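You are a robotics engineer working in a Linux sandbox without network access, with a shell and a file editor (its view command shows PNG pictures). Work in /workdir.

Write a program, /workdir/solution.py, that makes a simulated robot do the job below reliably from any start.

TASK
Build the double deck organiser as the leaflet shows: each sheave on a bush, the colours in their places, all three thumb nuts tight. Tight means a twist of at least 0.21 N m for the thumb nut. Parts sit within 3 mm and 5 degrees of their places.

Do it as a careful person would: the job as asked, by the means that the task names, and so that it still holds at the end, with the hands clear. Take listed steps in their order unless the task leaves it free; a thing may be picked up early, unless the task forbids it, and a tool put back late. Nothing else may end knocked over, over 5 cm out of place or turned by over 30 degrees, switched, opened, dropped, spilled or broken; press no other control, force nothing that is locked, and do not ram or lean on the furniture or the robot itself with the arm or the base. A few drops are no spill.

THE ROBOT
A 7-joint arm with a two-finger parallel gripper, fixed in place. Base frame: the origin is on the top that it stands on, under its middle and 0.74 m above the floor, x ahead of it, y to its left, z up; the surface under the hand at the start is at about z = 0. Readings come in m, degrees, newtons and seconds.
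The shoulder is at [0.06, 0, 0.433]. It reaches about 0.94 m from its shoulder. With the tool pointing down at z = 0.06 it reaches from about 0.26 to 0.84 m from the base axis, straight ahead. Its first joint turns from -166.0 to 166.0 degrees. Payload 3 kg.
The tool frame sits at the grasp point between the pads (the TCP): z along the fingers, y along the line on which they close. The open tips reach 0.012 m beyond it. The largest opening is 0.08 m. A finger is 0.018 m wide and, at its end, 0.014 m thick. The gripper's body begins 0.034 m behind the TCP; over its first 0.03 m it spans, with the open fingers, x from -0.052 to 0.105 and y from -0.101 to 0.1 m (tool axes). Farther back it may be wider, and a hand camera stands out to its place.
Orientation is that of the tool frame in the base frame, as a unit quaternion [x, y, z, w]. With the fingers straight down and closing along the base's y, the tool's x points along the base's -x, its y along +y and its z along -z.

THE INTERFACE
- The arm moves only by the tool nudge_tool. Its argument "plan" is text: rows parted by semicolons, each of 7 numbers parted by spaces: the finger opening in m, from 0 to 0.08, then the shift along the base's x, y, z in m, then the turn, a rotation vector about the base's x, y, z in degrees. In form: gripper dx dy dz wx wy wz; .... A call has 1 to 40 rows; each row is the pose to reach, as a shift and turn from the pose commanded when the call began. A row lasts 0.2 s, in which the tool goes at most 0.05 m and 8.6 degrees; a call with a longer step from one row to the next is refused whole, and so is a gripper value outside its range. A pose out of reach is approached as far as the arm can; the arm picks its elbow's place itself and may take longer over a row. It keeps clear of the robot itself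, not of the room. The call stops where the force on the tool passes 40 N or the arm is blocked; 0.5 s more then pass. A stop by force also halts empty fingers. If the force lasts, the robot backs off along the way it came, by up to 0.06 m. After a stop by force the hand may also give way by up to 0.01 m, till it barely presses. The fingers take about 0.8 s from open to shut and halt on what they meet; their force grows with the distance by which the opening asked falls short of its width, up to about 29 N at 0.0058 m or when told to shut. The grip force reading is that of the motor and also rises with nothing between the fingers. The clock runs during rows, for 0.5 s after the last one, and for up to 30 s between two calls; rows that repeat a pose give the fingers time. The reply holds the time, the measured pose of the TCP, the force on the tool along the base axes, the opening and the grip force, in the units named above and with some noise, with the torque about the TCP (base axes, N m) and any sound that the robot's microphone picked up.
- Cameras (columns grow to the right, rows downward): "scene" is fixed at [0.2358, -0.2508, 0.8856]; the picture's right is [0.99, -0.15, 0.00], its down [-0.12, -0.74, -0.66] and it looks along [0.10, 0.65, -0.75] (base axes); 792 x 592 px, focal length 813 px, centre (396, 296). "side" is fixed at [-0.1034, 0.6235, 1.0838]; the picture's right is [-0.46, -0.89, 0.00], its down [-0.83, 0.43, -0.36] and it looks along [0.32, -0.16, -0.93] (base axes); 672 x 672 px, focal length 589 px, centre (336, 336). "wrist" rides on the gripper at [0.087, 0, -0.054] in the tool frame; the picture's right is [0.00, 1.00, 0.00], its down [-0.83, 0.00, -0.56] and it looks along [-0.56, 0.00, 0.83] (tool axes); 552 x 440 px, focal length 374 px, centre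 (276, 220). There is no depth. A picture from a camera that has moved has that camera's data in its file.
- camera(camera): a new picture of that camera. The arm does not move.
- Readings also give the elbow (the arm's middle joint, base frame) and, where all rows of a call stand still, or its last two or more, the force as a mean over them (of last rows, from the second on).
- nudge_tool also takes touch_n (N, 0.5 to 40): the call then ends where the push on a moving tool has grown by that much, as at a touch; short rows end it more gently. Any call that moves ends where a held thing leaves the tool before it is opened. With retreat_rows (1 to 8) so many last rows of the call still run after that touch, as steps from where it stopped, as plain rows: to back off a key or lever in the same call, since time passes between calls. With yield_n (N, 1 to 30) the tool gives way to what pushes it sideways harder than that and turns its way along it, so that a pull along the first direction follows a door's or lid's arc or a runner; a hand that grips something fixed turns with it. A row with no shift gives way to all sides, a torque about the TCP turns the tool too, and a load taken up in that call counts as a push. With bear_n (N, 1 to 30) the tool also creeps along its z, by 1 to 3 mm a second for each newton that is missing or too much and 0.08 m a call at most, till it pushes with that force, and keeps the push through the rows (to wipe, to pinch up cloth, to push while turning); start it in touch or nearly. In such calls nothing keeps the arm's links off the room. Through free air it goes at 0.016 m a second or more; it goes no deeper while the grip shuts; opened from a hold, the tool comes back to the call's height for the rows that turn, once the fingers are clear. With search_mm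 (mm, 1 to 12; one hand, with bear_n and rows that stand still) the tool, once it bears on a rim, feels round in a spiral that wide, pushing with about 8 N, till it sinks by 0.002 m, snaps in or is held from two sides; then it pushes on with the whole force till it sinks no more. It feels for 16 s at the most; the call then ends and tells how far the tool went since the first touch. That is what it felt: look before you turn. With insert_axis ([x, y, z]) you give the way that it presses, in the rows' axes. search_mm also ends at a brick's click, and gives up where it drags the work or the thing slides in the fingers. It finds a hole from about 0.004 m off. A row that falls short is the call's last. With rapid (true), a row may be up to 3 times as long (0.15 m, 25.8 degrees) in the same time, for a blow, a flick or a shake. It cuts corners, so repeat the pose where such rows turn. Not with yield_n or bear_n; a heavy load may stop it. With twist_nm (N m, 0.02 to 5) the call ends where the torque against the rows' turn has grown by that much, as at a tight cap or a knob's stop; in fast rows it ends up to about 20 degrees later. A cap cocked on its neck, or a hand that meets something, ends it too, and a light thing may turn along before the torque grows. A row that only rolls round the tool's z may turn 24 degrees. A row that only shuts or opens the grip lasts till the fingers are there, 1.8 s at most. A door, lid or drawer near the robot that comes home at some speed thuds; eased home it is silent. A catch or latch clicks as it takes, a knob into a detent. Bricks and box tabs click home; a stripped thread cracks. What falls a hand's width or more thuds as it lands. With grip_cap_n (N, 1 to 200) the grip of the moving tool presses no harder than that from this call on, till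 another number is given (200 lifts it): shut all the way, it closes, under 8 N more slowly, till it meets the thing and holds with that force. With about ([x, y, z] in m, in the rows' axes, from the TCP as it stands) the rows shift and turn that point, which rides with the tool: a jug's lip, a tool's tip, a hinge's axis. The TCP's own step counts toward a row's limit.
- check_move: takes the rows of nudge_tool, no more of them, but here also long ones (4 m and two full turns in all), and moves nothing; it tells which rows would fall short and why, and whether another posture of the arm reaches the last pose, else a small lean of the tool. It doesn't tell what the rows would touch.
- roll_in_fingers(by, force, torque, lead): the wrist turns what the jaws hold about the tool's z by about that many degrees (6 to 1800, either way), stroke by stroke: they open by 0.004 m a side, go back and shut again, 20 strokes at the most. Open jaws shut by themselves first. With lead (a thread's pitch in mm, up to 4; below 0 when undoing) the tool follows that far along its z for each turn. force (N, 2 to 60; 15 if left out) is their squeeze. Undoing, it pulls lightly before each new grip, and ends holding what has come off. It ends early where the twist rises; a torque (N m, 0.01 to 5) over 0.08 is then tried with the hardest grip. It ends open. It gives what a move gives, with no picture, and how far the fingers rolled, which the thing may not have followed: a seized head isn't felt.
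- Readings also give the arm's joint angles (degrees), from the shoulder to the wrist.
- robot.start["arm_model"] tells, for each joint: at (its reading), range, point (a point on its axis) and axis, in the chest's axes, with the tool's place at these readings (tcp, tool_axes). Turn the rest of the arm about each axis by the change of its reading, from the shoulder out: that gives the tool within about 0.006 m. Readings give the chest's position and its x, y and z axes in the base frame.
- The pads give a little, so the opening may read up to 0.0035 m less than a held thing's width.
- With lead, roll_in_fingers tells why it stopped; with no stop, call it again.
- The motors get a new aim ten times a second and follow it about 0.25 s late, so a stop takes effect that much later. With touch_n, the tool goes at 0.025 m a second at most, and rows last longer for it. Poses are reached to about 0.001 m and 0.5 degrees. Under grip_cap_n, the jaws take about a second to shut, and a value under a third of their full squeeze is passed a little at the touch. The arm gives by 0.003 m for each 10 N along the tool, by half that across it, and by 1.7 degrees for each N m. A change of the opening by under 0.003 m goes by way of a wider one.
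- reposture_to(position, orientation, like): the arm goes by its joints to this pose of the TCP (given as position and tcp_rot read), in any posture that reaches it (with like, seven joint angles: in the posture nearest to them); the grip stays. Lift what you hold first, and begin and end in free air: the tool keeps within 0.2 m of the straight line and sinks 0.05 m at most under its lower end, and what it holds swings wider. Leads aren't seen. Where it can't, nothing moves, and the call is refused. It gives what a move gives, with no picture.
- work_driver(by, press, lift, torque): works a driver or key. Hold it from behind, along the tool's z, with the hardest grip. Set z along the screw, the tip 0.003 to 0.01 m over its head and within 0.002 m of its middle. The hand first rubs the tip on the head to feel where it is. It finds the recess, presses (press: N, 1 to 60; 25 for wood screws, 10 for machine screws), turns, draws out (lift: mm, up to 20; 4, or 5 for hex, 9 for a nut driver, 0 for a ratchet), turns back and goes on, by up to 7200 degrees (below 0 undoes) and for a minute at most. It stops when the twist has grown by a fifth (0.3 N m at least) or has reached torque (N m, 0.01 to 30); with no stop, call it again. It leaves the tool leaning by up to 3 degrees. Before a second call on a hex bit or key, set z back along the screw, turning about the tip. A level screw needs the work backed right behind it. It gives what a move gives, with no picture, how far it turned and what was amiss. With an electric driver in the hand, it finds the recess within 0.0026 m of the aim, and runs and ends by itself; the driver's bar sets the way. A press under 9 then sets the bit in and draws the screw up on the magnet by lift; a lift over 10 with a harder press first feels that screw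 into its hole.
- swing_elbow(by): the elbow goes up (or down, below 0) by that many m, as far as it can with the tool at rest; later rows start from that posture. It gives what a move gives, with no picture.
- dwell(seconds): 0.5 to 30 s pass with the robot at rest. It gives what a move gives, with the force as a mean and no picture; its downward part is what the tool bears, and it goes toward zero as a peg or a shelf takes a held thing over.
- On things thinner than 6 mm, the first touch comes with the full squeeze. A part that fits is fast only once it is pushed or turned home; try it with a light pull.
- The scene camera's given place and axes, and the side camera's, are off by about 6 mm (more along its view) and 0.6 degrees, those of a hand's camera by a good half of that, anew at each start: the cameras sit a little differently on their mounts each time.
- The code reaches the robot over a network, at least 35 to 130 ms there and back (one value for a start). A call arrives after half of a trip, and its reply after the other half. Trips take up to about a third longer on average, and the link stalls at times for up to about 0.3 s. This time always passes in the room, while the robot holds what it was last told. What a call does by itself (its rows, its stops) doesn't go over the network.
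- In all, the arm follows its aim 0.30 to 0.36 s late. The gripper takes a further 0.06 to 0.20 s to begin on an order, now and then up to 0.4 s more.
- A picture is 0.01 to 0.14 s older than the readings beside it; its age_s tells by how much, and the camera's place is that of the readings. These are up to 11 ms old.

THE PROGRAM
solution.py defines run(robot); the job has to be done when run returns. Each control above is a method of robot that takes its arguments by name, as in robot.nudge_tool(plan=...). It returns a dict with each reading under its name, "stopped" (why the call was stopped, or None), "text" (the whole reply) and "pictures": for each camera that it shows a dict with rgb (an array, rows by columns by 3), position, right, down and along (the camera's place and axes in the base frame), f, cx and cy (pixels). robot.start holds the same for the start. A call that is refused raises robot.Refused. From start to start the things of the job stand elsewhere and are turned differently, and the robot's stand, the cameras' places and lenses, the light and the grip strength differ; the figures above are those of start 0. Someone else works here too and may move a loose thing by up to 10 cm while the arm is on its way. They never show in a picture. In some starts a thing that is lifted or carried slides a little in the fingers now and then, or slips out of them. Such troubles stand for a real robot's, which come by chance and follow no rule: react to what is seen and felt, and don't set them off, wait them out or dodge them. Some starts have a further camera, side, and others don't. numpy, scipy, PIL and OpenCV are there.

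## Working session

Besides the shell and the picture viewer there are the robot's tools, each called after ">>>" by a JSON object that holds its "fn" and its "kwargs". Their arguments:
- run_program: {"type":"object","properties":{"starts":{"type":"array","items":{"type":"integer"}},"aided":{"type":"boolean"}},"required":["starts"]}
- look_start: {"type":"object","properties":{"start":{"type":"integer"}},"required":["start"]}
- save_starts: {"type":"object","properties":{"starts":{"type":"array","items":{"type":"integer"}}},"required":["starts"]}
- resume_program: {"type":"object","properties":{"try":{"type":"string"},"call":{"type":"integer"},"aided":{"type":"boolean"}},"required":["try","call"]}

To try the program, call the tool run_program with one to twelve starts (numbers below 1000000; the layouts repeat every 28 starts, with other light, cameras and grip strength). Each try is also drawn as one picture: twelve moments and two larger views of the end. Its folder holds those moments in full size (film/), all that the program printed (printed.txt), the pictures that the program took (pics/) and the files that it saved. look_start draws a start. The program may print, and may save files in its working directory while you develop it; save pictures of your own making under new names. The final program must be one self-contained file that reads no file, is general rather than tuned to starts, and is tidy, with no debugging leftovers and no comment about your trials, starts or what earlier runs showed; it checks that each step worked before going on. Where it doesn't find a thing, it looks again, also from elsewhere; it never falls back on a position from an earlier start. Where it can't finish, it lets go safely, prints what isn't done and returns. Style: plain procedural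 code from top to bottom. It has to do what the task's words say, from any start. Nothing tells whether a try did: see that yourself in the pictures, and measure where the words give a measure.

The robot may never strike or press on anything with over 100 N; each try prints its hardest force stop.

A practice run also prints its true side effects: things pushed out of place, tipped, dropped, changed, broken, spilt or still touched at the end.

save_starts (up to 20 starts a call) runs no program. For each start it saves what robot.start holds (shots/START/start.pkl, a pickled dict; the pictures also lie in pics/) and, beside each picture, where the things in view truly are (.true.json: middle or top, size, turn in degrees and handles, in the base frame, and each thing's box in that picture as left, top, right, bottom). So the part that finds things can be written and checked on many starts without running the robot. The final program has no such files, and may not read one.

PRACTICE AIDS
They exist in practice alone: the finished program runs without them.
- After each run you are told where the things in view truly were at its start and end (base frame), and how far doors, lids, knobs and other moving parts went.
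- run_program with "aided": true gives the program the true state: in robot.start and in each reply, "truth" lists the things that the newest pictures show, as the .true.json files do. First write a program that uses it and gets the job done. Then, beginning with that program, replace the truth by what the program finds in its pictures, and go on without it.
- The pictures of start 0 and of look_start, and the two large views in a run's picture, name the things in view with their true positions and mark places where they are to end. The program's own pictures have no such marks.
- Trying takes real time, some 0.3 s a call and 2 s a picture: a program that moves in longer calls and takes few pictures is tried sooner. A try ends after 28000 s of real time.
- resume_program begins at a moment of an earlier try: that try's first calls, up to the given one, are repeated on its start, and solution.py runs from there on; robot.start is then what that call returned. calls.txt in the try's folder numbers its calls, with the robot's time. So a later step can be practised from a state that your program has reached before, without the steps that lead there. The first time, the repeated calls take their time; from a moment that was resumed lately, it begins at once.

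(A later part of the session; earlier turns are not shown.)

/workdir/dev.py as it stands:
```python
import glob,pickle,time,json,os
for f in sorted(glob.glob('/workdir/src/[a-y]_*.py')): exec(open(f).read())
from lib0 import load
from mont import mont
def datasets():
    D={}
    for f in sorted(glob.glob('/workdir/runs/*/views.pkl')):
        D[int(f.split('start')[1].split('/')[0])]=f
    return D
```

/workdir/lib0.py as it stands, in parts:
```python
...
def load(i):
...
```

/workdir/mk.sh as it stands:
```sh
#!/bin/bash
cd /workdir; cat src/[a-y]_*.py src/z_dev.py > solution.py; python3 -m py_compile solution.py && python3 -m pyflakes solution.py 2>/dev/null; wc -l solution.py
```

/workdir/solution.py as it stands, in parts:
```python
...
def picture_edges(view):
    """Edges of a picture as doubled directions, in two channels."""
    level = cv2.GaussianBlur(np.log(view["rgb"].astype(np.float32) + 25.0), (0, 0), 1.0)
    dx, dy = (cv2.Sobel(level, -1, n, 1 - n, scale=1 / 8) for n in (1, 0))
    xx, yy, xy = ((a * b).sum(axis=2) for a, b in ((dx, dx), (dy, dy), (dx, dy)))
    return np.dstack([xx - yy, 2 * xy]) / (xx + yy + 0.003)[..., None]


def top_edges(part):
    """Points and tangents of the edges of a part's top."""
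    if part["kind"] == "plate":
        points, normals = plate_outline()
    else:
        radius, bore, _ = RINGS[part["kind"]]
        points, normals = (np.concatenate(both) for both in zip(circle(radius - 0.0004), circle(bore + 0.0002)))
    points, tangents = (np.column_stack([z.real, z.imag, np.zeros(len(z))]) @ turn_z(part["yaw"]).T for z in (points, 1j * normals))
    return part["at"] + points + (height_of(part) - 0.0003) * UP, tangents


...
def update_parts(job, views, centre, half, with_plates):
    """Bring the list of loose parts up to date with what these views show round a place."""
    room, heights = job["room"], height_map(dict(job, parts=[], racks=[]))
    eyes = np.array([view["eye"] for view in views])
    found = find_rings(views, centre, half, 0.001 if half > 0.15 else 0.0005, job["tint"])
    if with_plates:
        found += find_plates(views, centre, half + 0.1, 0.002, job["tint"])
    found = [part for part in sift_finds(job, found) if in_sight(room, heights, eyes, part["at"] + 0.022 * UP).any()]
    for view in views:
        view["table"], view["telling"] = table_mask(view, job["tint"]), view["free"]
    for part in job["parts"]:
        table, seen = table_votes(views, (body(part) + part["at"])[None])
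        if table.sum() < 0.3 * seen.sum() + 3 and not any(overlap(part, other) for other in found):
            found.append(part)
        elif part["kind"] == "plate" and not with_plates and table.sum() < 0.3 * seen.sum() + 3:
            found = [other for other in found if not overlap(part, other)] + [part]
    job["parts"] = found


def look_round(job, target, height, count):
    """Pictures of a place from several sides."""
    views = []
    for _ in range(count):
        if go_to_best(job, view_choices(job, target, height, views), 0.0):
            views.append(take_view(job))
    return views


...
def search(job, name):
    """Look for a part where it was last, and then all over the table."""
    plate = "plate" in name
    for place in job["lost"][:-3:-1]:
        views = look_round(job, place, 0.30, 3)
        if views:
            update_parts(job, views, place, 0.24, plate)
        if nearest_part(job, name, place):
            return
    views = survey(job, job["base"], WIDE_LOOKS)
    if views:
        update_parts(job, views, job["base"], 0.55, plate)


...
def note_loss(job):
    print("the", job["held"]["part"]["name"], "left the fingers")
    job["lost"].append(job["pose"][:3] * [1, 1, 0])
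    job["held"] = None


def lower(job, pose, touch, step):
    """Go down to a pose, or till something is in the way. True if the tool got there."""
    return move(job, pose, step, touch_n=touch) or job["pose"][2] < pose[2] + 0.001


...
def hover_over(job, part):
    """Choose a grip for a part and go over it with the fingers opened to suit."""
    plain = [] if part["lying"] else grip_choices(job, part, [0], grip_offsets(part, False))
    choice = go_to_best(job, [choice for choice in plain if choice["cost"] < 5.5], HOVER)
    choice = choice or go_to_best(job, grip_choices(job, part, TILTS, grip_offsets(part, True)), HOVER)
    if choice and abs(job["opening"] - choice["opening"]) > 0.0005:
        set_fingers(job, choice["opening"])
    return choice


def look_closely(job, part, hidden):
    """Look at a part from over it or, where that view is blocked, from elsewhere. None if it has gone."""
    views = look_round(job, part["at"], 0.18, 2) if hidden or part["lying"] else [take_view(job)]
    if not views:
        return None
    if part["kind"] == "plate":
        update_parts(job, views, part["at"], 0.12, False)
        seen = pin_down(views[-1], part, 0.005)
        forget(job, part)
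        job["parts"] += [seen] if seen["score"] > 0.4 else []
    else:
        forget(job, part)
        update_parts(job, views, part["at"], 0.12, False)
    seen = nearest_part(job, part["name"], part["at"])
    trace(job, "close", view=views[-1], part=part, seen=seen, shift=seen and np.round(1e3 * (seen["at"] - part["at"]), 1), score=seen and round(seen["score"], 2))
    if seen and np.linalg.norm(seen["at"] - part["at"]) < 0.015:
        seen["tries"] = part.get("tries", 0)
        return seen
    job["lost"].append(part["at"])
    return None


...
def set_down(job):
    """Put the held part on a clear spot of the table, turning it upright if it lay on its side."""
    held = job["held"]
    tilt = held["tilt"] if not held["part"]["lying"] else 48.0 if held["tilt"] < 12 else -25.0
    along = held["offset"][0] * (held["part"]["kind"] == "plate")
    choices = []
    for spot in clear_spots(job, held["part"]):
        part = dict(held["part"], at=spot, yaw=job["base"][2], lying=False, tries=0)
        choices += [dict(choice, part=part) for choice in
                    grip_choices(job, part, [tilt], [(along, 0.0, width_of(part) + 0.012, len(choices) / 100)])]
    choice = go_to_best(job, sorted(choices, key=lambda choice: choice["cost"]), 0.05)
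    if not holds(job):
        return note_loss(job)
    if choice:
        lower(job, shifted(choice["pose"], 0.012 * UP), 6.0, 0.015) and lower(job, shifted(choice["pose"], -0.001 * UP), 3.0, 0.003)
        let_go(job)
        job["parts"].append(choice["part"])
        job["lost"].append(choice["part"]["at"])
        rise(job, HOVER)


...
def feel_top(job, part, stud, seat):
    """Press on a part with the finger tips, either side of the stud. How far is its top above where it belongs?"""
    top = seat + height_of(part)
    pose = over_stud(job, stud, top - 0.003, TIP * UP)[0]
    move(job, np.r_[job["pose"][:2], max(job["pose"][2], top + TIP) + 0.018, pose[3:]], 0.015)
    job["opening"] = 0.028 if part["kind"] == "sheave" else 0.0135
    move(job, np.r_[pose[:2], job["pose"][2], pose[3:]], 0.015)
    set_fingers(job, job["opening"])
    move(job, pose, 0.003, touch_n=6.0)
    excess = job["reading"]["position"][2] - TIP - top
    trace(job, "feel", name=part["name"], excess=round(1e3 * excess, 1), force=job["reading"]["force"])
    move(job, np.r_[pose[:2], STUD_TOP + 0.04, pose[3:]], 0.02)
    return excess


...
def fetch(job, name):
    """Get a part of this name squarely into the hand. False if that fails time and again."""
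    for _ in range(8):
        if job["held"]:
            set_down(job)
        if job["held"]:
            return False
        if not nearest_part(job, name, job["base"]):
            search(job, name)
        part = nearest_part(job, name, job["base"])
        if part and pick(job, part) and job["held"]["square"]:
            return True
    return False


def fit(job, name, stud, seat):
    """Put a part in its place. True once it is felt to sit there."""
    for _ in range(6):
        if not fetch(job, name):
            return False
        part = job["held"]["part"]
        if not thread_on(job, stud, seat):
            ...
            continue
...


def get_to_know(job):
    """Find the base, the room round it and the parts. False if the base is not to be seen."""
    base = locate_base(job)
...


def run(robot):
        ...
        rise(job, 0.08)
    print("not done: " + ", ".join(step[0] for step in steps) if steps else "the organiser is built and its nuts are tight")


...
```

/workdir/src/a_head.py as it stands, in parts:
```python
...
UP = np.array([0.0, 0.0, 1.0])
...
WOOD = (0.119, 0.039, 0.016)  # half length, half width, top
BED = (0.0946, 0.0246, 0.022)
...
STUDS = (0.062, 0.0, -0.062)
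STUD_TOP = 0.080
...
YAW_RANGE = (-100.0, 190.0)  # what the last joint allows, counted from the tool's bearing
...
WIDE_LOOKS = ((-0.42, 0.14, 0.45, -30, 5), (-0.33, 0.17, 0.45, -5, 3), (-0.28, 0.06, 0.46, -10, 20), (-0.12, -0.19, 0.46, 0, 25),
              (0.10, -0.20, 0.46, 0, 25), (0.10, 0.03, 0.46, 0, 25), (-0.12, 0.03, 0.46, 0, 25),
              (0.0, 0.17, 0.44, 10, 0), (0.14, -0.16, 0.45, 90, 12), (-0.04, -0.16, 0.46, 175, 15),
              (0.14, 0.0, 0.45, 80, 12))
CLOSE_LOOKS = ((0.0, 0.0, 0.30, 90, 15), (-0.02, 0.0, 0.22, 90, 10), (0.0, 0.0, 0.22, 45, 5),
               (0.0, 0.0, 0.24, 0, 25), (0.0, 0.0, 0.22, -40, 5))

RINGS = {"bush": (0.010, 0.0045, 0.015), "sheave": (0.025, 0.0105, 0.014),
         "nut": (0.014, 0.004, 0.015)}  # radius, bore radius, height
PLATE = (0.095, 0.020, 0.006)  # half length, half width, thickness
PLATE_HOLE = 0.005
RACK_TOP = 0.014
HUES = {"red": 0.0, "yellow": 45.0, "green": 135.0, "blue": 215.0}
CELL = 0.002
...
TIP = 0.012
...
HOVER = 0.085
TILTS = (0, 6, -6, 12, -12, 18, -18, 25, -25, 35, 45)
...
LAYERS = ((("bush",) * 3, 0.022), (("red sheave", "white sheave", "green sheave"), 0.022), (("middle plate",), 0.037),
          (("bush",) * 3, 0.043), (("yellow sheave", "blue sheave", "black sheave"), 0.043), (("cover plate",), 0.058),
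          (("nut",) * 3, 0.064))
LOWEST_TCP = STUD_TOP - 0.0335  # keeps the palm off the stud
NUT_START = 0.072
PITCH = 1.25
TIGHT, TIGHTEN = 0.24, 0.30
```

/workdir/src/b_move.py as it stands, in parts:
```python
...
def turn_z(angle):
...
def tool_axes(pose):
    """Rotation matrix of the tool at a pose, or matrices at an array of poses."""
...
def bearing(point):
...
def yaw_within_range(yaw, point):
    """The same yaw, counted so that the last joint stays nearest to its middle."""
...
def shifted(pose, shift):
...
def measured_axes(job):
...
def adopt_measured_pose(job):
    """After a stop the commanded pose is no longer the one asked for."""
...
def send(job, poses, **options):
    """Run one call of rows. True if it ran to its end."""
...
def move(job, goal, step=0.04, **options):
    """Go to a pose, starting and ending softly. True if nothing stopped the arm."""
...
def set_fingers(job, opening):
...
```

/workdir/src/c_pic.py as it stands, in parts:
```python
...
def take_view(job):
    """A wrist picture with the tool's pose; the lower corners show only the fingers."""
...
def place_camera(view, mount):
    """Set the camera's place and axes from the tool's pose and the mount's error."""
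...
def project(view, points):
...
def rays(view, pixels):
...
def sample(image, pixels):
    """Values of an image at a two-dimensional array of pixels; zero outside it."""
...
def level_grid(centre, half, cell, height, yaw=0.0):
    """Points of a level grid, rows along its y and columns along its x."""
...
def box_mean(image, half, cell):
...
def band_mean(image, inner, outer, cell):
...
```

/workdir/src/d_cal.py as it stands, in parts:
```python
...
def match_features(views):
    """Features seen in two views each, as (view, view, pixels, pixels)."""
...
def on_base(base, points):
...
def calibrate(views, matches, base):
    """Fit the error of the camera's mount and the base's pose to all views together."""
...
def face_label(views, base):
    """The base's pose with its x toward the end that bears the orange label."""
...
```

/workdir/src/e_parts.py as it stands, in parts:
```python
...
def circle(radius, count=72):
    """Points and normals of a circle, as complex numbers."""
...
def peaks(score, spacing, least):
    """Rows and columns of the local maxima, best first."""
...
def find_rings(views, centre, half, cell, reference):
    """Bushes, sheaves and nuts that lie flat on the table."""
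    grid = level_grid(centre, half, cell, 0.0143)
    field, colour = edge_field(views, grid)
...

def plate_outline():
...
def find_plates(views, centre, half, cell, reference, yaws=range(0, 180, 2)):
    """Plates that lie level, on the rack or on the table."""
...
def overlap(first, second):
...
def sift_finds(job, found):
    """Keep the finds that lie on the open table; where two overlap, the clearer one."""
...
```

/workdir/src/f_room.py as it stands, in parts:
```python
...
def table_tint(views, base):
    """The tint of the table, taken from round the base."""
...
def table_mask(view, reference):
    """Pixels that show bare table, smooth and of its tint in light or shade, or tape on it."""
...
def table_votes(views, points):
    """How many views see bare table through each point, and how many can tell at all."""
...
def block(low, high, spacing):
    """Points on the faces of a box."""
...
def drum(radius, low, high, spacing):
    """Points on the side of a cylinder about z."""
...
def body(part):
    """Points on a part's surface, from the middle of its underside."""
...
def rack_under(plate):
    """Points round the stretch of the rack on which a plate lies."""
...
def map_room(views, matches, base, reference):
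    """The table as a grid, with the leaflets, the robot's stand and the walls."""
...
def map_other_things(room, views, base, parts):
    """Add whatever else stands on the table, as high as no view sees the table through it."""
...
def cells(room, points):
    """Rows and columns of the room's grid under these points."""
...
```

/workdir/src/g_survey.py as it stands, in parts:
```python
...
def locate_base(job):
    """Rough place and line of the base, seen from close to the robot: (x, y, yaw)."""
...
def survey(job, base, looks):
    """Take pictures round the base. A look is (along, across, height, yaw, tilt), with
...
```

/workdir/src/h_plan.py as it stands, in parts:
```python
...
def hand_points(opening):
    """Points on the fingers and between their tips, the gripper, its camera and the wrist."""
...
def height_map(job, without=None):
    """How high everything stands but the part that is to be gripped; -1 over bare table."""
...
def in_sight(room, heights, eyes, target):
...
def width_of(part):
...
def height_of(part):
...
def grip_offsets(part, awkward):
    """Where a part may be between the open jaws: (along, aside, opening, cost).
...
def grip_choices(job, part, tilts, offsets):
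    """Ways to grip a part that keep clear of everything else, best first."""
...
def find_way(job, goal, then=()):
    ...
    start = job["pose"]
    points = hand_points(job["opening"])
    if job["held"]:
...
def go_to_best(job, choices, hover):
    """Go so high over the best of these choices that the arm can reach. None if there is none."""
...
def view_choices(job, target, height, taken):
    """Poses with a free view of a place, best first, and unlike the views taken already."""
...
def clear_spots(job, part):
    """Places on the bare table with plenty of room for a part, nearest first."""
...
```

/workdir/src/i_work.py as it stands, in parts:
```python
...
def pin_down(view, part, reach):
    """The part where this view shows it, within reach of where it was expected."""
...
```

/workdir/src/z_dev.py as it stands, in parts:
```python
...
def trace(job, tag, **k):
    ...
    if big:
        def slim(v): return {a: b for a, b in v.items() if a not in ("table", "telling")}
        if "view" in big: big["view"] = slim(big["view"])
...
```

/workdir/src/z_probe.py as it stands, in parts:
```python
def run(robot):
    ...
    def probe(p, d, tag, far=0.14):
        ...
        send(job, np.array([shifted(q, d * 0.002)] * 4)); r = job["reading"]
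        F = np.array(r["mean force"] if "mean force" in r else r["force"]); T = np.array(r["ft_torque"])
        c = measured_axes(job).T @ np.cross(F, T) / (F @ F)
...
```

```bash
cd /workdir && cat > t5.py <<'E'
exec(open('dev.py').read())
import collections,sys
TB=pickle.load(open('v/TB.pkl','rb'))
for run in sorted(glob.glob(f'runs/{sys.argv[1]}_*')):
  S=collections.defaultdict(list); s=int(run.split('start')[1])
  for f in sorted(glob.glob(run+'/d*_inhand.pkl')):
    d=pickle.load(open(f,'rb')); v=d['view']
    if v['tcp'][2]>.04: continue
    T=[t for t in d['truth'] if d['part']['name'] in t['name'] and np.linalg.norm(t['centre']-v['tcp'])<.04]
    if not T: continue
    tr=(np.array(T[0]['centre'])-v['tcp'])@v['tool']
    S[d['part']['kind']].append([(d['offset'][0]-tr[0])*1e3,(d['offset'][0]-tr[0])*1e3+d['shift'][0],d['shift'][1]])
  d=pickle.load(open(run+'/d001_survey.pkl','rb'))
  print(s,'mount',np.round(d['mount']*1e3,1),'base err',np.round((d['base'][:2]-TB[s%28][:2])*1e3,1),d['support'],[len(g) for g in d['views']])
  for k,a in S.items(): print('  ',k,len(a),'hover x, inhand x, inhand y: mean',np.round(np.mean(a,0),2),'sd',np.round(np.std(a,0),2))
E
python3 t5.py 016; cat start0/pics/000_wrist.json
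```

```text
0 mount [-1.6 -1.3 -0.3  8.7  2.5 -1.1] base err [0.2 0. ] 890 [11, 5]
   bush 6 hover x, inhand x, inhand y: mean [ 0.49  0.58 -0.15] sd [0.29 0.27 0.13]
   sheave 6 hover x, inhand x, inhand y: mean [0.64 0.07 0.01] sd [0.48 0.42 0.14]
   plate 2 hover x, inhand x, inhand y: mean [ 0.1  -0.65 -0.17] sd [0.26 0.51 0.03]
   nut 1 hover x, inhand x, inhand y: mean [-0.5  -0.78 -0.25] sd [0. 0. 0.]
23 mount [ 2.1  0.2 -2.7 -0.4  6.8 -1.1] base err [-0.1 -0.2] 886 [11, 5]
   bush 6 hover x, inhand x, inhand y: mean [0.91 1.21 0.11] sd [0.73 0.24 0.13]
   sheave 6 hover x, inhand x, inhand y: mean [0.93 0.63 0.1 ] sd [0.34 0.34 0.23]
   plate 2 hover x, inhand x, inhand y: mean [ 1.23  0.33 -0.1 ] sd [0.7 0.2 0.1]
26 mount [ 4.8 -0.4 -2.4 -0.3 -3.   3.1] base err [-0.1  0.7] 879 [11, 5]
   bush 6 hover x, inhand x, inhand y: mean [0.96 1.45 0.38] sd [0.53 0.74 0.29]
   sheave 4 hover x, inhand x, inhand y: mean [1.38 1.16 0.62] sd [0.2  0.25 0.24]
   plate 2 hover x, inhand x, inhand y: mean [0.96 0.91 0.42] sd [0.27 0.32 0.08]
3 mount [-2.9 -1.   1.3 -4.5  2.7 -2.2] base err [ 0.2 -0.1] 889 [11, 5]
   bush 3 hover x, inhand x, inhand y: mean [0.59 0.95 0.15] sd [0.16 0.17 0.11]
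   sheave 3 hover x, inhand x, inhand y: mean [0.82 0.72 0.35] sd [0.26 0.24 0.15]
   plate 1 hover x, inhand x, inhand y: mean [ 0.38  0.17 -0.03] sd [0. 0. 0.]
{"position": [-0.1068, 0.4541, 0.3636], "right": [-0.0009, 1.0, -0.0008], "down": [0.8261, 0.0012, 0.5635], "along": [0.5635, -0.0001, -0.8261], "f": 374.5, "cx": 276.0, "cy": 220.0, "age_s": 0.032}
```

```bash
cd /workdir && cat > t6.py <<'E'
exec(open('dev.py').read())
import sys
KIND=lambda n:'bush' if 'bush' in n else 'sheave' if 'sheave' in n else 'nut' if 'nut' in n else None
for run in sorted(glob.glob(f'runs/{sys.argv[1]}_*')):
  s=int(run.split('start')[1]); d0=pickle.load(open(run+'/d001_survey.pkl','rb')); m0=d0['mount']; _,T0=load(s%28)
  obs=[]
  V=[(v,T0,'w') for g in d0['views'] for v in g]
  for f in sorted(glob.glob(run+'/d*_close.pkl')):
    d=pickle.load(open(f,'rb')); V.append((d['view'],d['truth'],'h'))
  for v,T,tag in V:
    place_camera(v,m0)
    for t in T:
        k=KIND(t['name'])
        if not k or t['centre'][2]>.01: continue
        at=np.r_[t['centre'][:2],0.]; px=project(v,at+.014*UP)
        if not(30<px[0]<520 and 30<px[1]<400 and v['free'][int(px[1]),int(px[0])]): continue
        p=pin_down(v,dict(kind=k,at=at,yaw=0.),.003)
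        if p['score']>.6: obs.append((v,k,at,project(v,p['at']+(RINGS[k][2]-.0003)*UP),tag))
  def res(x):
    r=[]
    for v,k,at,px,tag in obs:
        place_camera(v,x[:6]); h=RINGS[k][2]-.0003+x[6+['bush','sheave','nut'].index(k)]
        ray=rays(v,px[None])[0]; q=v['eye']+ray*(h-v['eye'][2])/ray[2]
        r.append((q-at)[:2]*1e3+x[9:11])
    return np.r_[np.ravel(r),x[7]*1e4]
  x=least_squares(res,np.r_[m0,0,0,0,0,0],loss='soft_l1',f_scale=.5,x_scale=np.r_[[.001]*9,1,1]).x
  print(s,len(obs),'mount-mine',np.round((x[:6]-m0)*1e3,2),'dh',np.round(x[6:9]*1e3,2),'world',np.round(x[9:],2),'rms',np.round(res(x).std(),2),np.round(res(np.r_[m0,0,0,0,0,0]).std(),2))
E
python3 t6.py 016
```

```text
0 91 mount-mine [ 0.56 -0.28  0.25 -1.52  0.15  0.72] dh [-0.93  0.   -0.02] world [-0.33  0.68] rms 0.44 0.72
23 89 mount-mine [-0.55 -0.08 -0.11  1.19 -0.05  0.61] dh [-0.91 -0.   -0.81] world [0.25 0.1 ] rms 0.42 0.51
26 92 mount-mine [-0.37  0.07 -0.38  1.02 -0.01  0.4 ] dh [-0.98 -0.01 -0.38] world [ 0.39 -0.86] rms 0.45 0.99
3 76 mount-mine [-0.31 -0.16 -0.24  0.59  0.43  0.29] dh [-0.38  0.   -0.61] world [0.14 0.04] rms 0.38 0.43
```

```bash
cd /workdir && python3 - <<'E'
s=open('src/a_head.py').read()
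s=s.replace("TIGHT, TIGHTEN = 0.24, 0.30","TIGHTEN, PROOF = 0.30, 0.26  # twists with which a nut is tightened and then tried")
s=s.replace("PLATE_HOLE = 0.005\n",'PLATE_HOLE = 0.005\nCHAMFERS = {"bush": 0.0012, "sheave": 0.0008, "nut": 0.0004, "plate": 0.0008}  # edges show so far below the top\n')
s=s.replace("(0.0, 0.0, 0.24, 0, 25), (0.0, 0.0, 0.22, -40, 5))","(0.0, 0.0, 0.24, 0, 25), (0.0, 0.0, 0.22, -40, 5), (0.0, 0.0, 0.19, -85, 0), (0.0, 0.0, 0.19, 95, 0))")
open('src/a_head.py','w').write(s)
s=open('src/e_parts.py').read()
s=s.replace("grid = level_grid(centre, half, cell, 0.0143)","grid = level_grid(centre, half, cell, 0.0138)")
open('src/e_parts.py','w').write(s)
s=open('src/h_plan.py').read()
s=s.replace('hand_points(job["opening"])','hand_points(job["reading"]["opening"])')
open('src/h_plan.py','w').write(s)
E
cat > src/i_work.py <<'E'


# ---------------------------------------------------------------- keeping track of the parts

def picture_edges(view):
    """Edges of a picture as doubled directions, in two channels."""
    level = cv2.GaussianBlur(np.log(view["rgb"].astype(np.float32) + 25.0), (0, 0), 1.0)
    dx, dy = (cv2.Sobel(level, -1, n, 1 - n, scale=1 / 8) for n in (1, 0))
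    xx, yy, xy = ((a * b).sum(axis=2) for a, b in ((dx, dx), (dy, dy), (dx, dy)))
    return np.dstack([xx - yy, 2 * xy]) / (xx + yy + 0.003)[..., None]


def top_edges(part):
    """Points and tangents of the edges of a part's top."""
    if part["kind"] == "plate":
        points, normals = plate_outline()
    else:
        radius, bore, _ = RINGS[part["kind"]]
        points, normals = (np.concatenate(both) for both in zip(circle(radius - 0.0004), circle(bore + 0.0002)))
    points, tangents = (np.column_stack([z.real, z.imag, np.zeros(len(z))]) @ turn_z(part["yaw"]).T
                        for z in (points, 1j * normals))
    return part["at"] + points + (height_of(part) - CHAMFERS[part["kind"]]) * UP, tangents


def side_edges(part, eye):
    """Points and tangents of the edges that a ring on its side shows to an eye."""
    radius, bore, height = RINGS[part["kind"]]
    middle = part["at"] + radius * UP
    axis, across = turn_z(part["yaw"]).T[:2]
    near = np.copysign(height / 2 - 0.0004, (eye - middle) @ axis) * axis
    ring = circle(1.0, 36)[0][:, None]
    out, round_about = ring.real * across + ring.imag * UP, ring.real * UP - ring.imag * across
    facing = out @ (eye - middle) > radius
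    flanks = radius * out[facing != np.roll(facing, 1)][:, None] + np.linspace(-0.7, 0.7, 10)[:, None] * near
    points = np.r_[near + radius * out, near + bore * out[::2], radius * out[facing] - near, flanks.reshape(-1, 3)]
    tangents = np.r_[round_about, round_about[::2], round_about[facing], np.tile(axis, (flanks.size // 3, 1))]
    return middle + points, tangents


def edge_match(view, part, shifts):
    """For each shift of a part, how well its edges lie on those of the picture."""
    if "edges" not in view:
        view["edges"] = picture_edges(view)
    points, tangents = side_edges(part, view["eye"]) if part["lying"] else top_edges(part)
    run = (project(view, points + 0.001 * tangents) - project(view, points)) @ [1, 1j]
    across = -(run / (abs(run) + 1e-9)) ** 2
    pixels = project(view, points + shifts[:, None])
    seen, field = sample(view["free"], pixels), sample(view["edges"], pixels)
    return (seen * (field[..., 0] * across.real + field[..., 1] * across.imag)).sum(axis=1) / seen.sum(axis=1).clip(40)


def pin_down(views, part, reach):
    """The part where these views show it, within reach of where it was expected."""
    turns = np.arange(-9, 9) * 10.0 if part["lying"] else np.arange(-4, 5) * 0.6 if part["kind"] == "plate" else np.zeros(1)
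    for half, step, turns in ((reach, reach / 10, turns), (reach / 8, reach / 32, turns / 6)):
        shifts = level_grid((0, 0), half, step, 0.0).reshape(-1, 3)
        turned = [dict(part, yaw=part["yaw"] + turn) for turn in turns]
        scores = np.array([np.mean([edge_match(view, other, shifts) for view in views], axis=0) for other in turned])
        n, m = np.unravel_index(scores.argmax(), scores.shape)
        part = dict(turned[n], at=part["at"] + shifts[m], score=scores[n, m])
    return part


def find_lying(job, views, name, centre, half):
    """The likeliest ring of this name on its side, among the spots where the table is hidden by nothing known."""
    kind = name.split()[-1]
    radius = RINGS[kind][0]
    grid = level_grid(centre, half, CELL, radius)
    table, seen = table_votes(views, grid)
    known = (height_map(job) > RACK_TOP + 0.001) | ~job["room"]["open"]
    covered = ((table <= 0.2 * seen) & (seen > 1) & ~known[cells(job["room"], grid)]).astype(np.float32)
    score = box_mean(covered, (0.006, 0.006), CELL)[0] - 0.5 * band_mean(covered, [radius + 0.008] * 2, [radius + 0.016] * 2, CELL)
    spots = [{"kind": kind, "name": name, "at": grid[cell] * [1, 1, 0], "yaw": 0.0, "lying": True}
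             for cell in peaks(score, 5, 0.5)[:25]]
    found = [pin_down([view for view in views if sample(view["free"], project(view, spot["at"][None, None])) > 0] or views,
                      spot, 0.01) for spot in spots]
    trace(job, "lying", views=[views], found=found, scores=sorted(np.round([p["score"] for p in found], 2))[::-1][:4])
    found = [part for part in sift_finds(job, found) if not any(overlap(part, other) for other in job["parts"])]
    return [part for part in found[:1] if part["score"] > 0.33]


def update_parts(job, views, centre, half, with_plates):
    """Bring the list of loose parts up to date with what these views show round a place."""
    room, heights = job["room"], height_map(dict(job, parts=[], racks=[]))
    eyes = np.array([view["eye"] for view in views])
    found = find_rings(views, centre, half, 0.001 if half > 0.15 else 0.0005, job["tint"])
    if with_plates:
        found += find_plates(views, centre, half + 0.1, 0.002, job["tint"])
    found = [part for part in sift_finds(job, found) if in_sight(room, heights, eyes, part["at"] + 0.022 * UP).any()]
    for view in views:
        view["table"], view["telling"] = table_mask(view, job["tint"]), view["free"]
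    for part in job["parts"]:
        table, seen = table_votes(views, 0.7 * body(part)[None] + part["at"] + 0.003 * UP)
        same = [other for other in found if overlap(part, other)]
        if table.sum() > 0.3 * seen.sum() + 3:
            continue
        if not same or (part["kind"] == "plate" and not with_plates):
            found = [other for other in found if not overlap(part, other)] + [part]
        elif same[0]["name"] == part["name"]:
            same[0]["tries"] = part.get("tries", 0)
    job["parts"] = found


def look_round(job, target, height, count):
    """Pictures of a place from several sides."""
    views = []
    for _ in range(count):
        if go_to_best(job, view_choices(job, target, height, views), 0.0):
            views.append(take_view(job))
    return views


def nearest_part(job, name, place, shun=0.0):
    """The part of this name nearest to a place, each failed try at one counting as so much farther."""
    alike = [part for part in job["parts"] if part["name"] == name]
    return min(alike, key=lambda part: np.linalg.norm(part["at"][:2] - place[:2]) + shun * part.get("tries", 0), default=None)


def forget(job, part):
    job["parts"] = [other for other in job["parts"] if other is not part]


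def missing(job, name):
    return sum(part["name"] == name for part in job["parts"]) < sum(step[0] == name for step in job["steps"])


def search(job, name):
    """Look for a part where it was last, and then all over the table."""
    set_fingers(job, 0.08)
    for place, half in ((job["lost"], 0.26), (job["base"], 0.55)):
        if place is None or not missing(job, name):
            continue
        views = look_round(job, place * [1, 1, 0], 0.32, 3) if half < 0.5 else survey(job, place, WIDE_LOOKS)
        if views:
            update_parts(job, views, place, half, "plate" in name)
            if missing(job, name) and "plate" not in name:
                job["parts"] += find_lying(job, views, name, place, half)
        trace(job, "searched", name=name, views=[views], found=job["parts"], missing=missing(job, name))
    job["lost"] = None


# ---------------------------------------------------------------- picking up and setting down

def holds(job):
    return abs(job["reading"]["opening"] + 0.001 - width_of(job["held"]["part"])) < 0.003


def note_loss(job):
    print("the", job["held"]["part"]["name"], "left the fingers")
    job["lost"], job["held"] = job["pose"][:3].copy(), None


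def lower(job, pose, touch, step):
    """Go down to a pose, or till something is in the way. True if the tool got there."""
    return move(job, pose, step, touch_n=touch) or job["pose"][2] < pose[2] + 0.001


def rise_to(job, height):
    return move(job, np.r_[job["pose"][:2], max(job["pose"][2], height), job["pose"][3:]], 0.02)


def view_of_hand(job):
    """A picture that shows the held part, and the part where it should be in it."""
    view = take_view(job)
    view["free"][:] = True
    return view, dict(job["held"]["part"], at=view["tcp"] + view["tool"] @ job["held"]["offset"], yaw=job["pose"][3])


def close_on(job, part):
    """Shut the fingers on a part and note where it is between them. True if they hold it."""
    set_fingers(job, 0.0)
    axes = measured_axes(job)
    offset = (part["at"] - job["reading"]["position"]) @ axes * [1, 0, 1]
    job["held"] = {"part": part, "offset": offset, "points": body(part) @ axes + offset, "grip": job["pose"].copy(),
                   "square": abs(job["pose"][4]) < 3 and not part["lying"]}
    if not holds(job):
        job["held"] = None
        set_fingers(job, min(width_of(part) + 0.012, 0.08))
    return job["held"] is not None


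def check_grip(job):
    """See where along the pads the part has come to lie."""
    view, expected = view_of_hand(job)
    seen = pin_down([view], expected, 0.006)
    shift = (seen["at"] - expected["at"]) @ view["tool"]
    trace(job, "inhand", view=view, offset=job["held"]["offset"].copy(), part=expected, shift=np.round(1e3 * shift, 2), score=round(seen["score"], 2))
    job["held"]["offset"][0] += shift[0] * (1.0 if abs(shift[0]) > 0.0012 else 0.5) * (seen["score"] > 0.35)
    job["held"]["seen"] = (seen["at"] - view["tcp"]) @ view["tool"]


def check_slide(job):
    """See whether the part has slid down between the pads, and allow for it."""
    view, expected = view_of_hand(job)
    drops = np.arange(-0.001, 0.012, 0.00025)
    scores = edge_match(view, dict(expected, at=view["tcp"] + view["tool"] @ job["held"]["seen"]), -drops[:, None] * UP)
    trace(job, "slide", view=view, offset=job["held"]["offset"].copy(), part=expected, drop=round(1e3 * drops[scores.argmax()], 2), score=round(scores.max(), 2))
    if scores.max() > 0.3 and drops[scores.argmax()] > 0.0008:
        job["held"]["offset"][2] += drops[scores.argmax()]


def hover_over(job, part):
    """Choose a grip for a part and go over it with the fingers opened to suit."""
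    plain = [] if part["lying"] else grip_choices(job, part, [0], grip_offsets(part, False))
    choice = go_to_best(job, [choice for choice in plain if choice["cost"] < 5.5], HOVER)
    choice = choice or go_to_best(job, grip_choices(job, part, TILTS, grip_offsets(part, True)), HOVER)
    if choice and abs(job["opening"] - choice["opening"]) > 0.0005:
        set_fingers(job, choice["opening"])
    return choice


def look_closely(job, part, hidden):
    """Look at a part from over it or, where that view is blocked, from elsewhere. None if it has gone."""
    views = look_round(job, part["at"], 0.18, 2) if hidden or part["lying"] else [take_view(job)]
    if not views:
        return None
    by_outline = part["kind"] == "plate" or part["lying"]
    if not by_outline:
        forget(job, part)
    update_parts(job, views, part["at"], 0.12, False)
    found = nearest_part(job, part["name"], part["at"])
    seen = None
    if found and np.linalg.norm(found["at"] - part["at"]) < 0.015:
        forget(job, found)
        seen = dict(pin_down(views, found, 0.006 if by_outline else 0.002), tries=part["tries"])
    trace(job, "close", views=[views], part=part, seen=seen, shift=seen and np.round(1e3 * (seen["at"] - part["at"]), 1), score=seen and round(seen["score"], 2))
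    if seen and seen["score"] > 0.33:
        job["parts"].append(seen)
        return seen
    job["lost"] = part["at"]
    return None


def pick(job, part):
    """Grip a part and lift it, or draw it out of a corner. True if it is in the hand."""
    part["tries"] = part.get("tries", 0) + 1
    choice = hover_over(job, part)
    part = choice and look_closely(job, part, choice["hidden"])
    choice = part and hover_over(job, part)
    if not choice:
        return False
    pose, drawn = choice["pose"], abs(choice["aside"]) > 0.04
    trace(job, "grip", name=part["name"], cost=round(choice["cost"], 1), aside=choice["aside"], pose=np.round(pose, 4))
    near = lower(job, shifted(pose, 0.02 * UP), 6.0, 0.02)
    if near and drawn:
        lower(job, shifted(pose, -0.004 * UP), 4.0, 0.002)
        send(job, np.array([job["pose"]] * 2), bear_n=3.0)
        adopt_measured_pose(job)
        set_fingers(job, 0.0)
        part["at"] = part["at"] - 0.04 * np.sign(choice["aside"]) * tool_axes(pose)[:, 1]
    elif near and lower(job, pose, 4.0, 0.005) and close_on(job, part):
        forget(job, part)
        if job["held"]["square"]:
            check_grip(job)
    rise_to(job, pose[2] + HOVER)
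    if job["held"] and not holds(job):
        note_loss(job)
    return job["held"] is not None


def let_go(job):
    width = width_of(job["held"]["part"])
    job["held"] = None
    set_fingers(job, width + 0.008)


def set_down(job):
    """Put the held part on a clear spot of the table, turning it upright if it lay on its side."""
    held = job["held"]
    tilt = held["grip"][4] if not held["part"]["lying"] else 48.0 if held["grip"][4] < 12 else -25.0
    along = held["offset"][0] * (held["part"]["kind"] == "plate")
    choices = []
    for rank, spot in enumerate(clear_spots(job, held["part"])):
        part = dict(held["part"], at=spot, yaw=job["base"][2], lying=False, tries=0)
        offsets = [(along, 0.0, width_of(part) + 0.012, 0.3 * rank)]
        choices += [dict(choice, part=part) for choice in grip_choices(job, part, [tilt], offsets)]
    choice = go_to_best(job, sorted(choices, key=lambda choice: choice["cost"]), 0.05)
    if not choice and holds(job):
        choice = go_to_best(job, [{"pose": held["grip"], "part": held["part"]}], HOVER)
    if choice and lower(job, shifted(choice["pose"], 0.015 * UP), 6.0, 0.015):
        lower(job, shifted(choice["pose"], -0.001 * UP), 3.0, 0.003)
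    if not holds(job):
        note_loss(job)
    elif choice:
        let_go(job)
        job["parts"].append(choice["part"])
    rise_to(job, 0.1)


def fetch(job, name):
    """Get a part of this name squarely into the hand. False if that fails time and again."""
    for attempt in range(10):
        if job["held"]:
            set_down(job)
        if job["held"]:
            return False
        if missing(job, name) and (job["lost"] is not None or not nearest_part(job, name, job["base"])):
            search(job, name)
        part = nearest_part(job, name, job["base"], 0.1)
        if part is None and attempt > 2:
            return False
        if part and pick(job, part) and job["held"]["square"]:
            return True
    return False


# ---------------------------------------------------------------- putting the parts in their places

def over_stud(job, stud, height, offset):
    """Poses with a point of the tool at a height on a stud's line and the jaws across the row, the nearer first."""
    place = on_base(job["base"], [stud, 0.0, height])
    yaws = yaw_within_range(job["base"][2] + np.array([0.0, 180.0]), place)
    costs = abs(yaws - job["pose"][3]) + 9 * (abs(yaws - bearing(place) - np.mean(YAW_RANGE)) - 125).clip(0)
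    poses = [np.r_[place, yaw, 0.0] for yaw in yaws[np.argsort(costs)]]
    return [shifted(pose, -tool_axes(pose) @ offset) for pose in poses]


def bring_over(job, stud):
    """Carry the held part to just over its stud. True if it is still in the hand."""
    poses = over_stud(job, stud, STUD_TOP + 0.018, job["held"]["offset"])
    if not go_to_best(job, [{"pose": pose} for pose in poses], 0.0) or not holds(job):
        return False
    check_slide(job)
    lower(job, over_stud(job, stud, STUD_TOP + 0.004, job["held"]["offset"])[0], 6.0, 0.006)
    return holds(job)


def underside(job):
    return job["reading"]["position"][2] - job["held"]["offset"][2]


def rub(job):
    """Bear on the held part and work it about a little."""
    angles = np.linspace(0, 6 * np.pi, 36)
    swell = np.sin(angles / 6) ** 0.5
    wobble = np.column_stack([0.0012 * np.cos(angles), 0.0012 * np.sin(angles), 0 * angles, 0.8 * np.sin(1.7 * angles), 0 * angles])
    send(job, job["pose"] + np.nan_to_num(swell)[:, None] * wobble, bear_n=8.0)


def feel_down(job, stud, seat):
    """Feel the held part down its stud, working it free where it catches. True if it is well on."""
    kind = job["held"]["part"]["kind"]
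    floor = max(NUT_START if kind == "nut" else seat, LOWEST_TCP - job["held"]["offset"][2])
    on = {"nut": NUT_START + 0.002, "sheave": seat + RINGS["bush"][2] - 0.004}.get(kind, STUD_TOP - 0.01)
    goal = over_stud(job, stud, floor - 0.001, job["held"]["offset"])[0]
    catches = 0
    while catches < 4 and holds(job) and underside(job) > floor + 0.0012:
        before = underside(job)
        move(job, goal, 0.003, touch_n=8.0)
        trace(job, "insert", name=job["held"]["part"]["name"], under=round(underside(job), 4), force=job["reading"]["force"],
              off=np.round(1e3 * (job["reading"]["position"] - goal[:3]), 1))
        if holds(job) and underside(job) > max(before - 0.001, floor + 0.0012):
            catches += 1
            if catches % 2:
                send(job, np.array([job["pose"]] * 3), bear_n=8.0, search_mm=2.0 if underside(job) < on else 5.0)
            else:
                rub(job)
            adopt_measured_pose(job)
            trace(job, "search", n=catches, stopped=job["reading"]["stopped"], under=round(underside(job), 4))
        goal[:2] = job["pose"][:2]
    return holds(job) and underside(job) < on


def feel_top(job, part, stud, seat):
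    """Press on a part with the finger tips, either side of the stud. How far is its top above where it belongs?"""
    top = seat + height_of(part)
    pose = over_stud(job, stud, top - 0.003, TIP * UP)[0]
    rise_to(job, max(job["pose"][2], top + TIP) + 0.018)
    job["opening"] = 0.028 if part["kind"] == "sheave" else 0.0135
    move(job, np.r_[pose[:2], job["pose"][2], pose[3:]], 0.015)
    set_fingers(job, job["opening"])
    touched = not move(job, pose, 0.003, touch_n=6.0) or job["reading"]["force"][2] > 2.5
    excess = job["reading"]["position"][2] - TIP - top
    trace(job, "feel", name=part["name"], excess=round(1e3 * excess, 1), force=job["reading"]["force"], touched=touched)
    rise_to(job, STUD_TOP + 0.04)
    return excess if touched else -1.0


def grip_again(job, part, stud, height):
    """Take hold of a part that sits on its stud at this height."""
    part = dict(part, at=on_base(job["base"], [stud, 0.0, height]), yaw=job["base"][2])
    pose = over_stud(job, stud, max(height + 0.003 * (part["kind"] != "plate"), LOWEST_TCP - TIP), TIP * UP)[0]
    set_fingers(job, width_of(part) + 0.014)
    move(job, np.r_[pose[:2], job["pose"][2], pose[3:]], 0.015)
    return lower(job, pose, 6.0, 0.005) and close_on(job, part)


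def roll(job, **how):
    job["reading"] = job["robot"].roll_in_fingers(force=15, **how)
    job["opening"] = job["reading"]["opening"]
    adopt_measured_pose(job)
    trace(job, "roll", rolled=job["reading"].get("fingers rolled"), stopped=job["reading"]["stopped"], pose=np.round(job["pose"], 4))
    return job["reading"]["stopped"]


def bears_twist(job):
    """Grip the nut between the fingers and try it. True if it stands the proof twist."""
    set_fingers(job, 0.0)
    gripped = abs(job["reading"]["opening"] - 2 * RINGS["nut"][0]) < 0.004
    slack = max(-job["reading"]["ft_torque"][2], 0.0)
    before = job["reading"]["ft_torque"][2]; yaw = job["pose"][3]
    send(job, job["pose"] - np.arange(1, 41)[:, None] * [0, 0, 0, 0.2, 0], twist_nm=PROOF + slack)
    stood = gripped and "torque" in (job["reading"]["stopped"] or "")
    trace(job, "twist", before=before, turned=round(job["pose"][3] - yaw, 2), stopped=job["reading"]["stopped"], after=job["reading"]["ft_torque"][2])
    set_fingers(job, 0.04)
    return stood


def screw_down(job):
    """Run the held nut down its stud and tighten it. True if it then bears the twist."""
    job["held"] = None
    return any(roll(job, by=1800, torque=TIGHTEN, lead=PITCH) and bears_twist(job) for _ in range(6))


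def settle(job, stud, seat):
    """Leave the held part on its stud and check it, taking it again if it sits high. True once it is home."""
    part = job["held"]["part"]
    for attempt in range(3):
        tight = screw_down(job) if part["kind"] == "nut" else let_go(job) is None
        excess = feel_top(job, part, stud, seat)
        if abs(excess) < 0.0013 and tight:
            job["built"].append(body(dict(part, yaw=job["base"][2])) + on_base(job["base"], [stud, 0.0, seat]))
            return True
        if excess < -0.002 or not grip_again(job, part, stud, seat + excess):
            break
        if part["kind"] == "nut":
            roll(job, by=-900, lead=-PITCH)
            close_on(job, dict(part, at=job["pose"][:3] - 0.015 * UP))
        if not job["held"] or attempt == 2 or not feel_down(job, stud, seat):
            break
    if not job["held"]:
        job["lost"] = job["pose"][:3].copy()
    return False


def fit(job, name, stud, seat):
    """Put a part in its place. True once it is felt to sit there."""
    for _ in range(6):
        if not fetch(job, name):
            return False
        if bring_over(job, stud) and feel_down(job, stud, seat) and settle(job, stud, seat):
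            return True
        if job["held"] and holds(job):
            rise_to(job, STUD_TOP + 0.04)
        if job["held"] and not holds(job):
            note_loss(job)
    return False


def get_to_know(job):
    """Find the base, the room round it and the parts. False if the base is not to be seen."""
    base = locate_base(job)
    if base is None:
        return False
    wide, close = survey(job, base, WIDE_LOOKS), survey(job, base, CLOSE_LOOKS)
    matches = match_features(wide + close)
    job["mount"], base, support = calibrate(wide + close, matches, base)
    job["base"] = base = face_label(wide + close, base)
    job["tint"] = tint = table_tint(wide + close, base)
    job["room"] = map_room(wide, matches, base, tint)
    job["parts"] = sift_finds(job, find_rings(wide, base, 0.55, 0.001, tint) + find_plates(wide, base, 0.45, 0.002, tint))
    map_other_things(job["room"], wide, base, job["parts"])
    job["racks"] = [rack_under(part) for part in job["parts"] if part["kind"] == "plate" and part["at"][2] > 0]
    job["built"] = [on_base(base, block((-x, -y, 0), (x, y, z), 0.05)) for x, y, z in (WOOD, BED)]
    job["built"] += [on_base(base, drum(0.004, 0.0, STUD_TOP, 0.004) + [stud, 0, 0]) for stud in STUDS]
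    trace(job, "survey", base=np.round(base, 4), support=support, parts=len(job["parts"]), views=(wide, close), room=job["room"], found=job["parts"], mount=job["mount"])
    return support > 300


def run(robot):
    steps = [(name, stud, seat) for names, seat in LAYERS for name, stud in zip(names, STUDS if len(names) == 3 else [0.0])]
    job = {"robot": robot, "reading": robot.start, "opening": 0.08, "mount": np.zeros(6), "steps": steps, "held": None, "lost": None}
    adopt_measured_pose(job)
    if get_to_know(job):
        while steps and fit(job, *steps[0]):
            steps.pop(0)
        if job["held"]:
            set_down(job)
        rise_to(job, 0.2)
    print("not done: " + ", ".join(step[0] for step in steps) if steps else "the organiser is built and its nuts are tight")
E
sed -i 's/if a not in ("table", "telling")}/if a not in ("table", "telling", "edges")}/' src/z_dev.py
./mk.sh; df -h /workdir | tail -1; du -sh runs; (while true; do echo $(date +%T) $(free -m | awk '/Mem/{print $3}') $(pgrep -fc robot_link); sleep 10; done > /tmp/mem.log 2>&1 &)
```

```text
1514 solution.py
/dev/vda        252G  2.7G   79G   4% /
872M	runs
```

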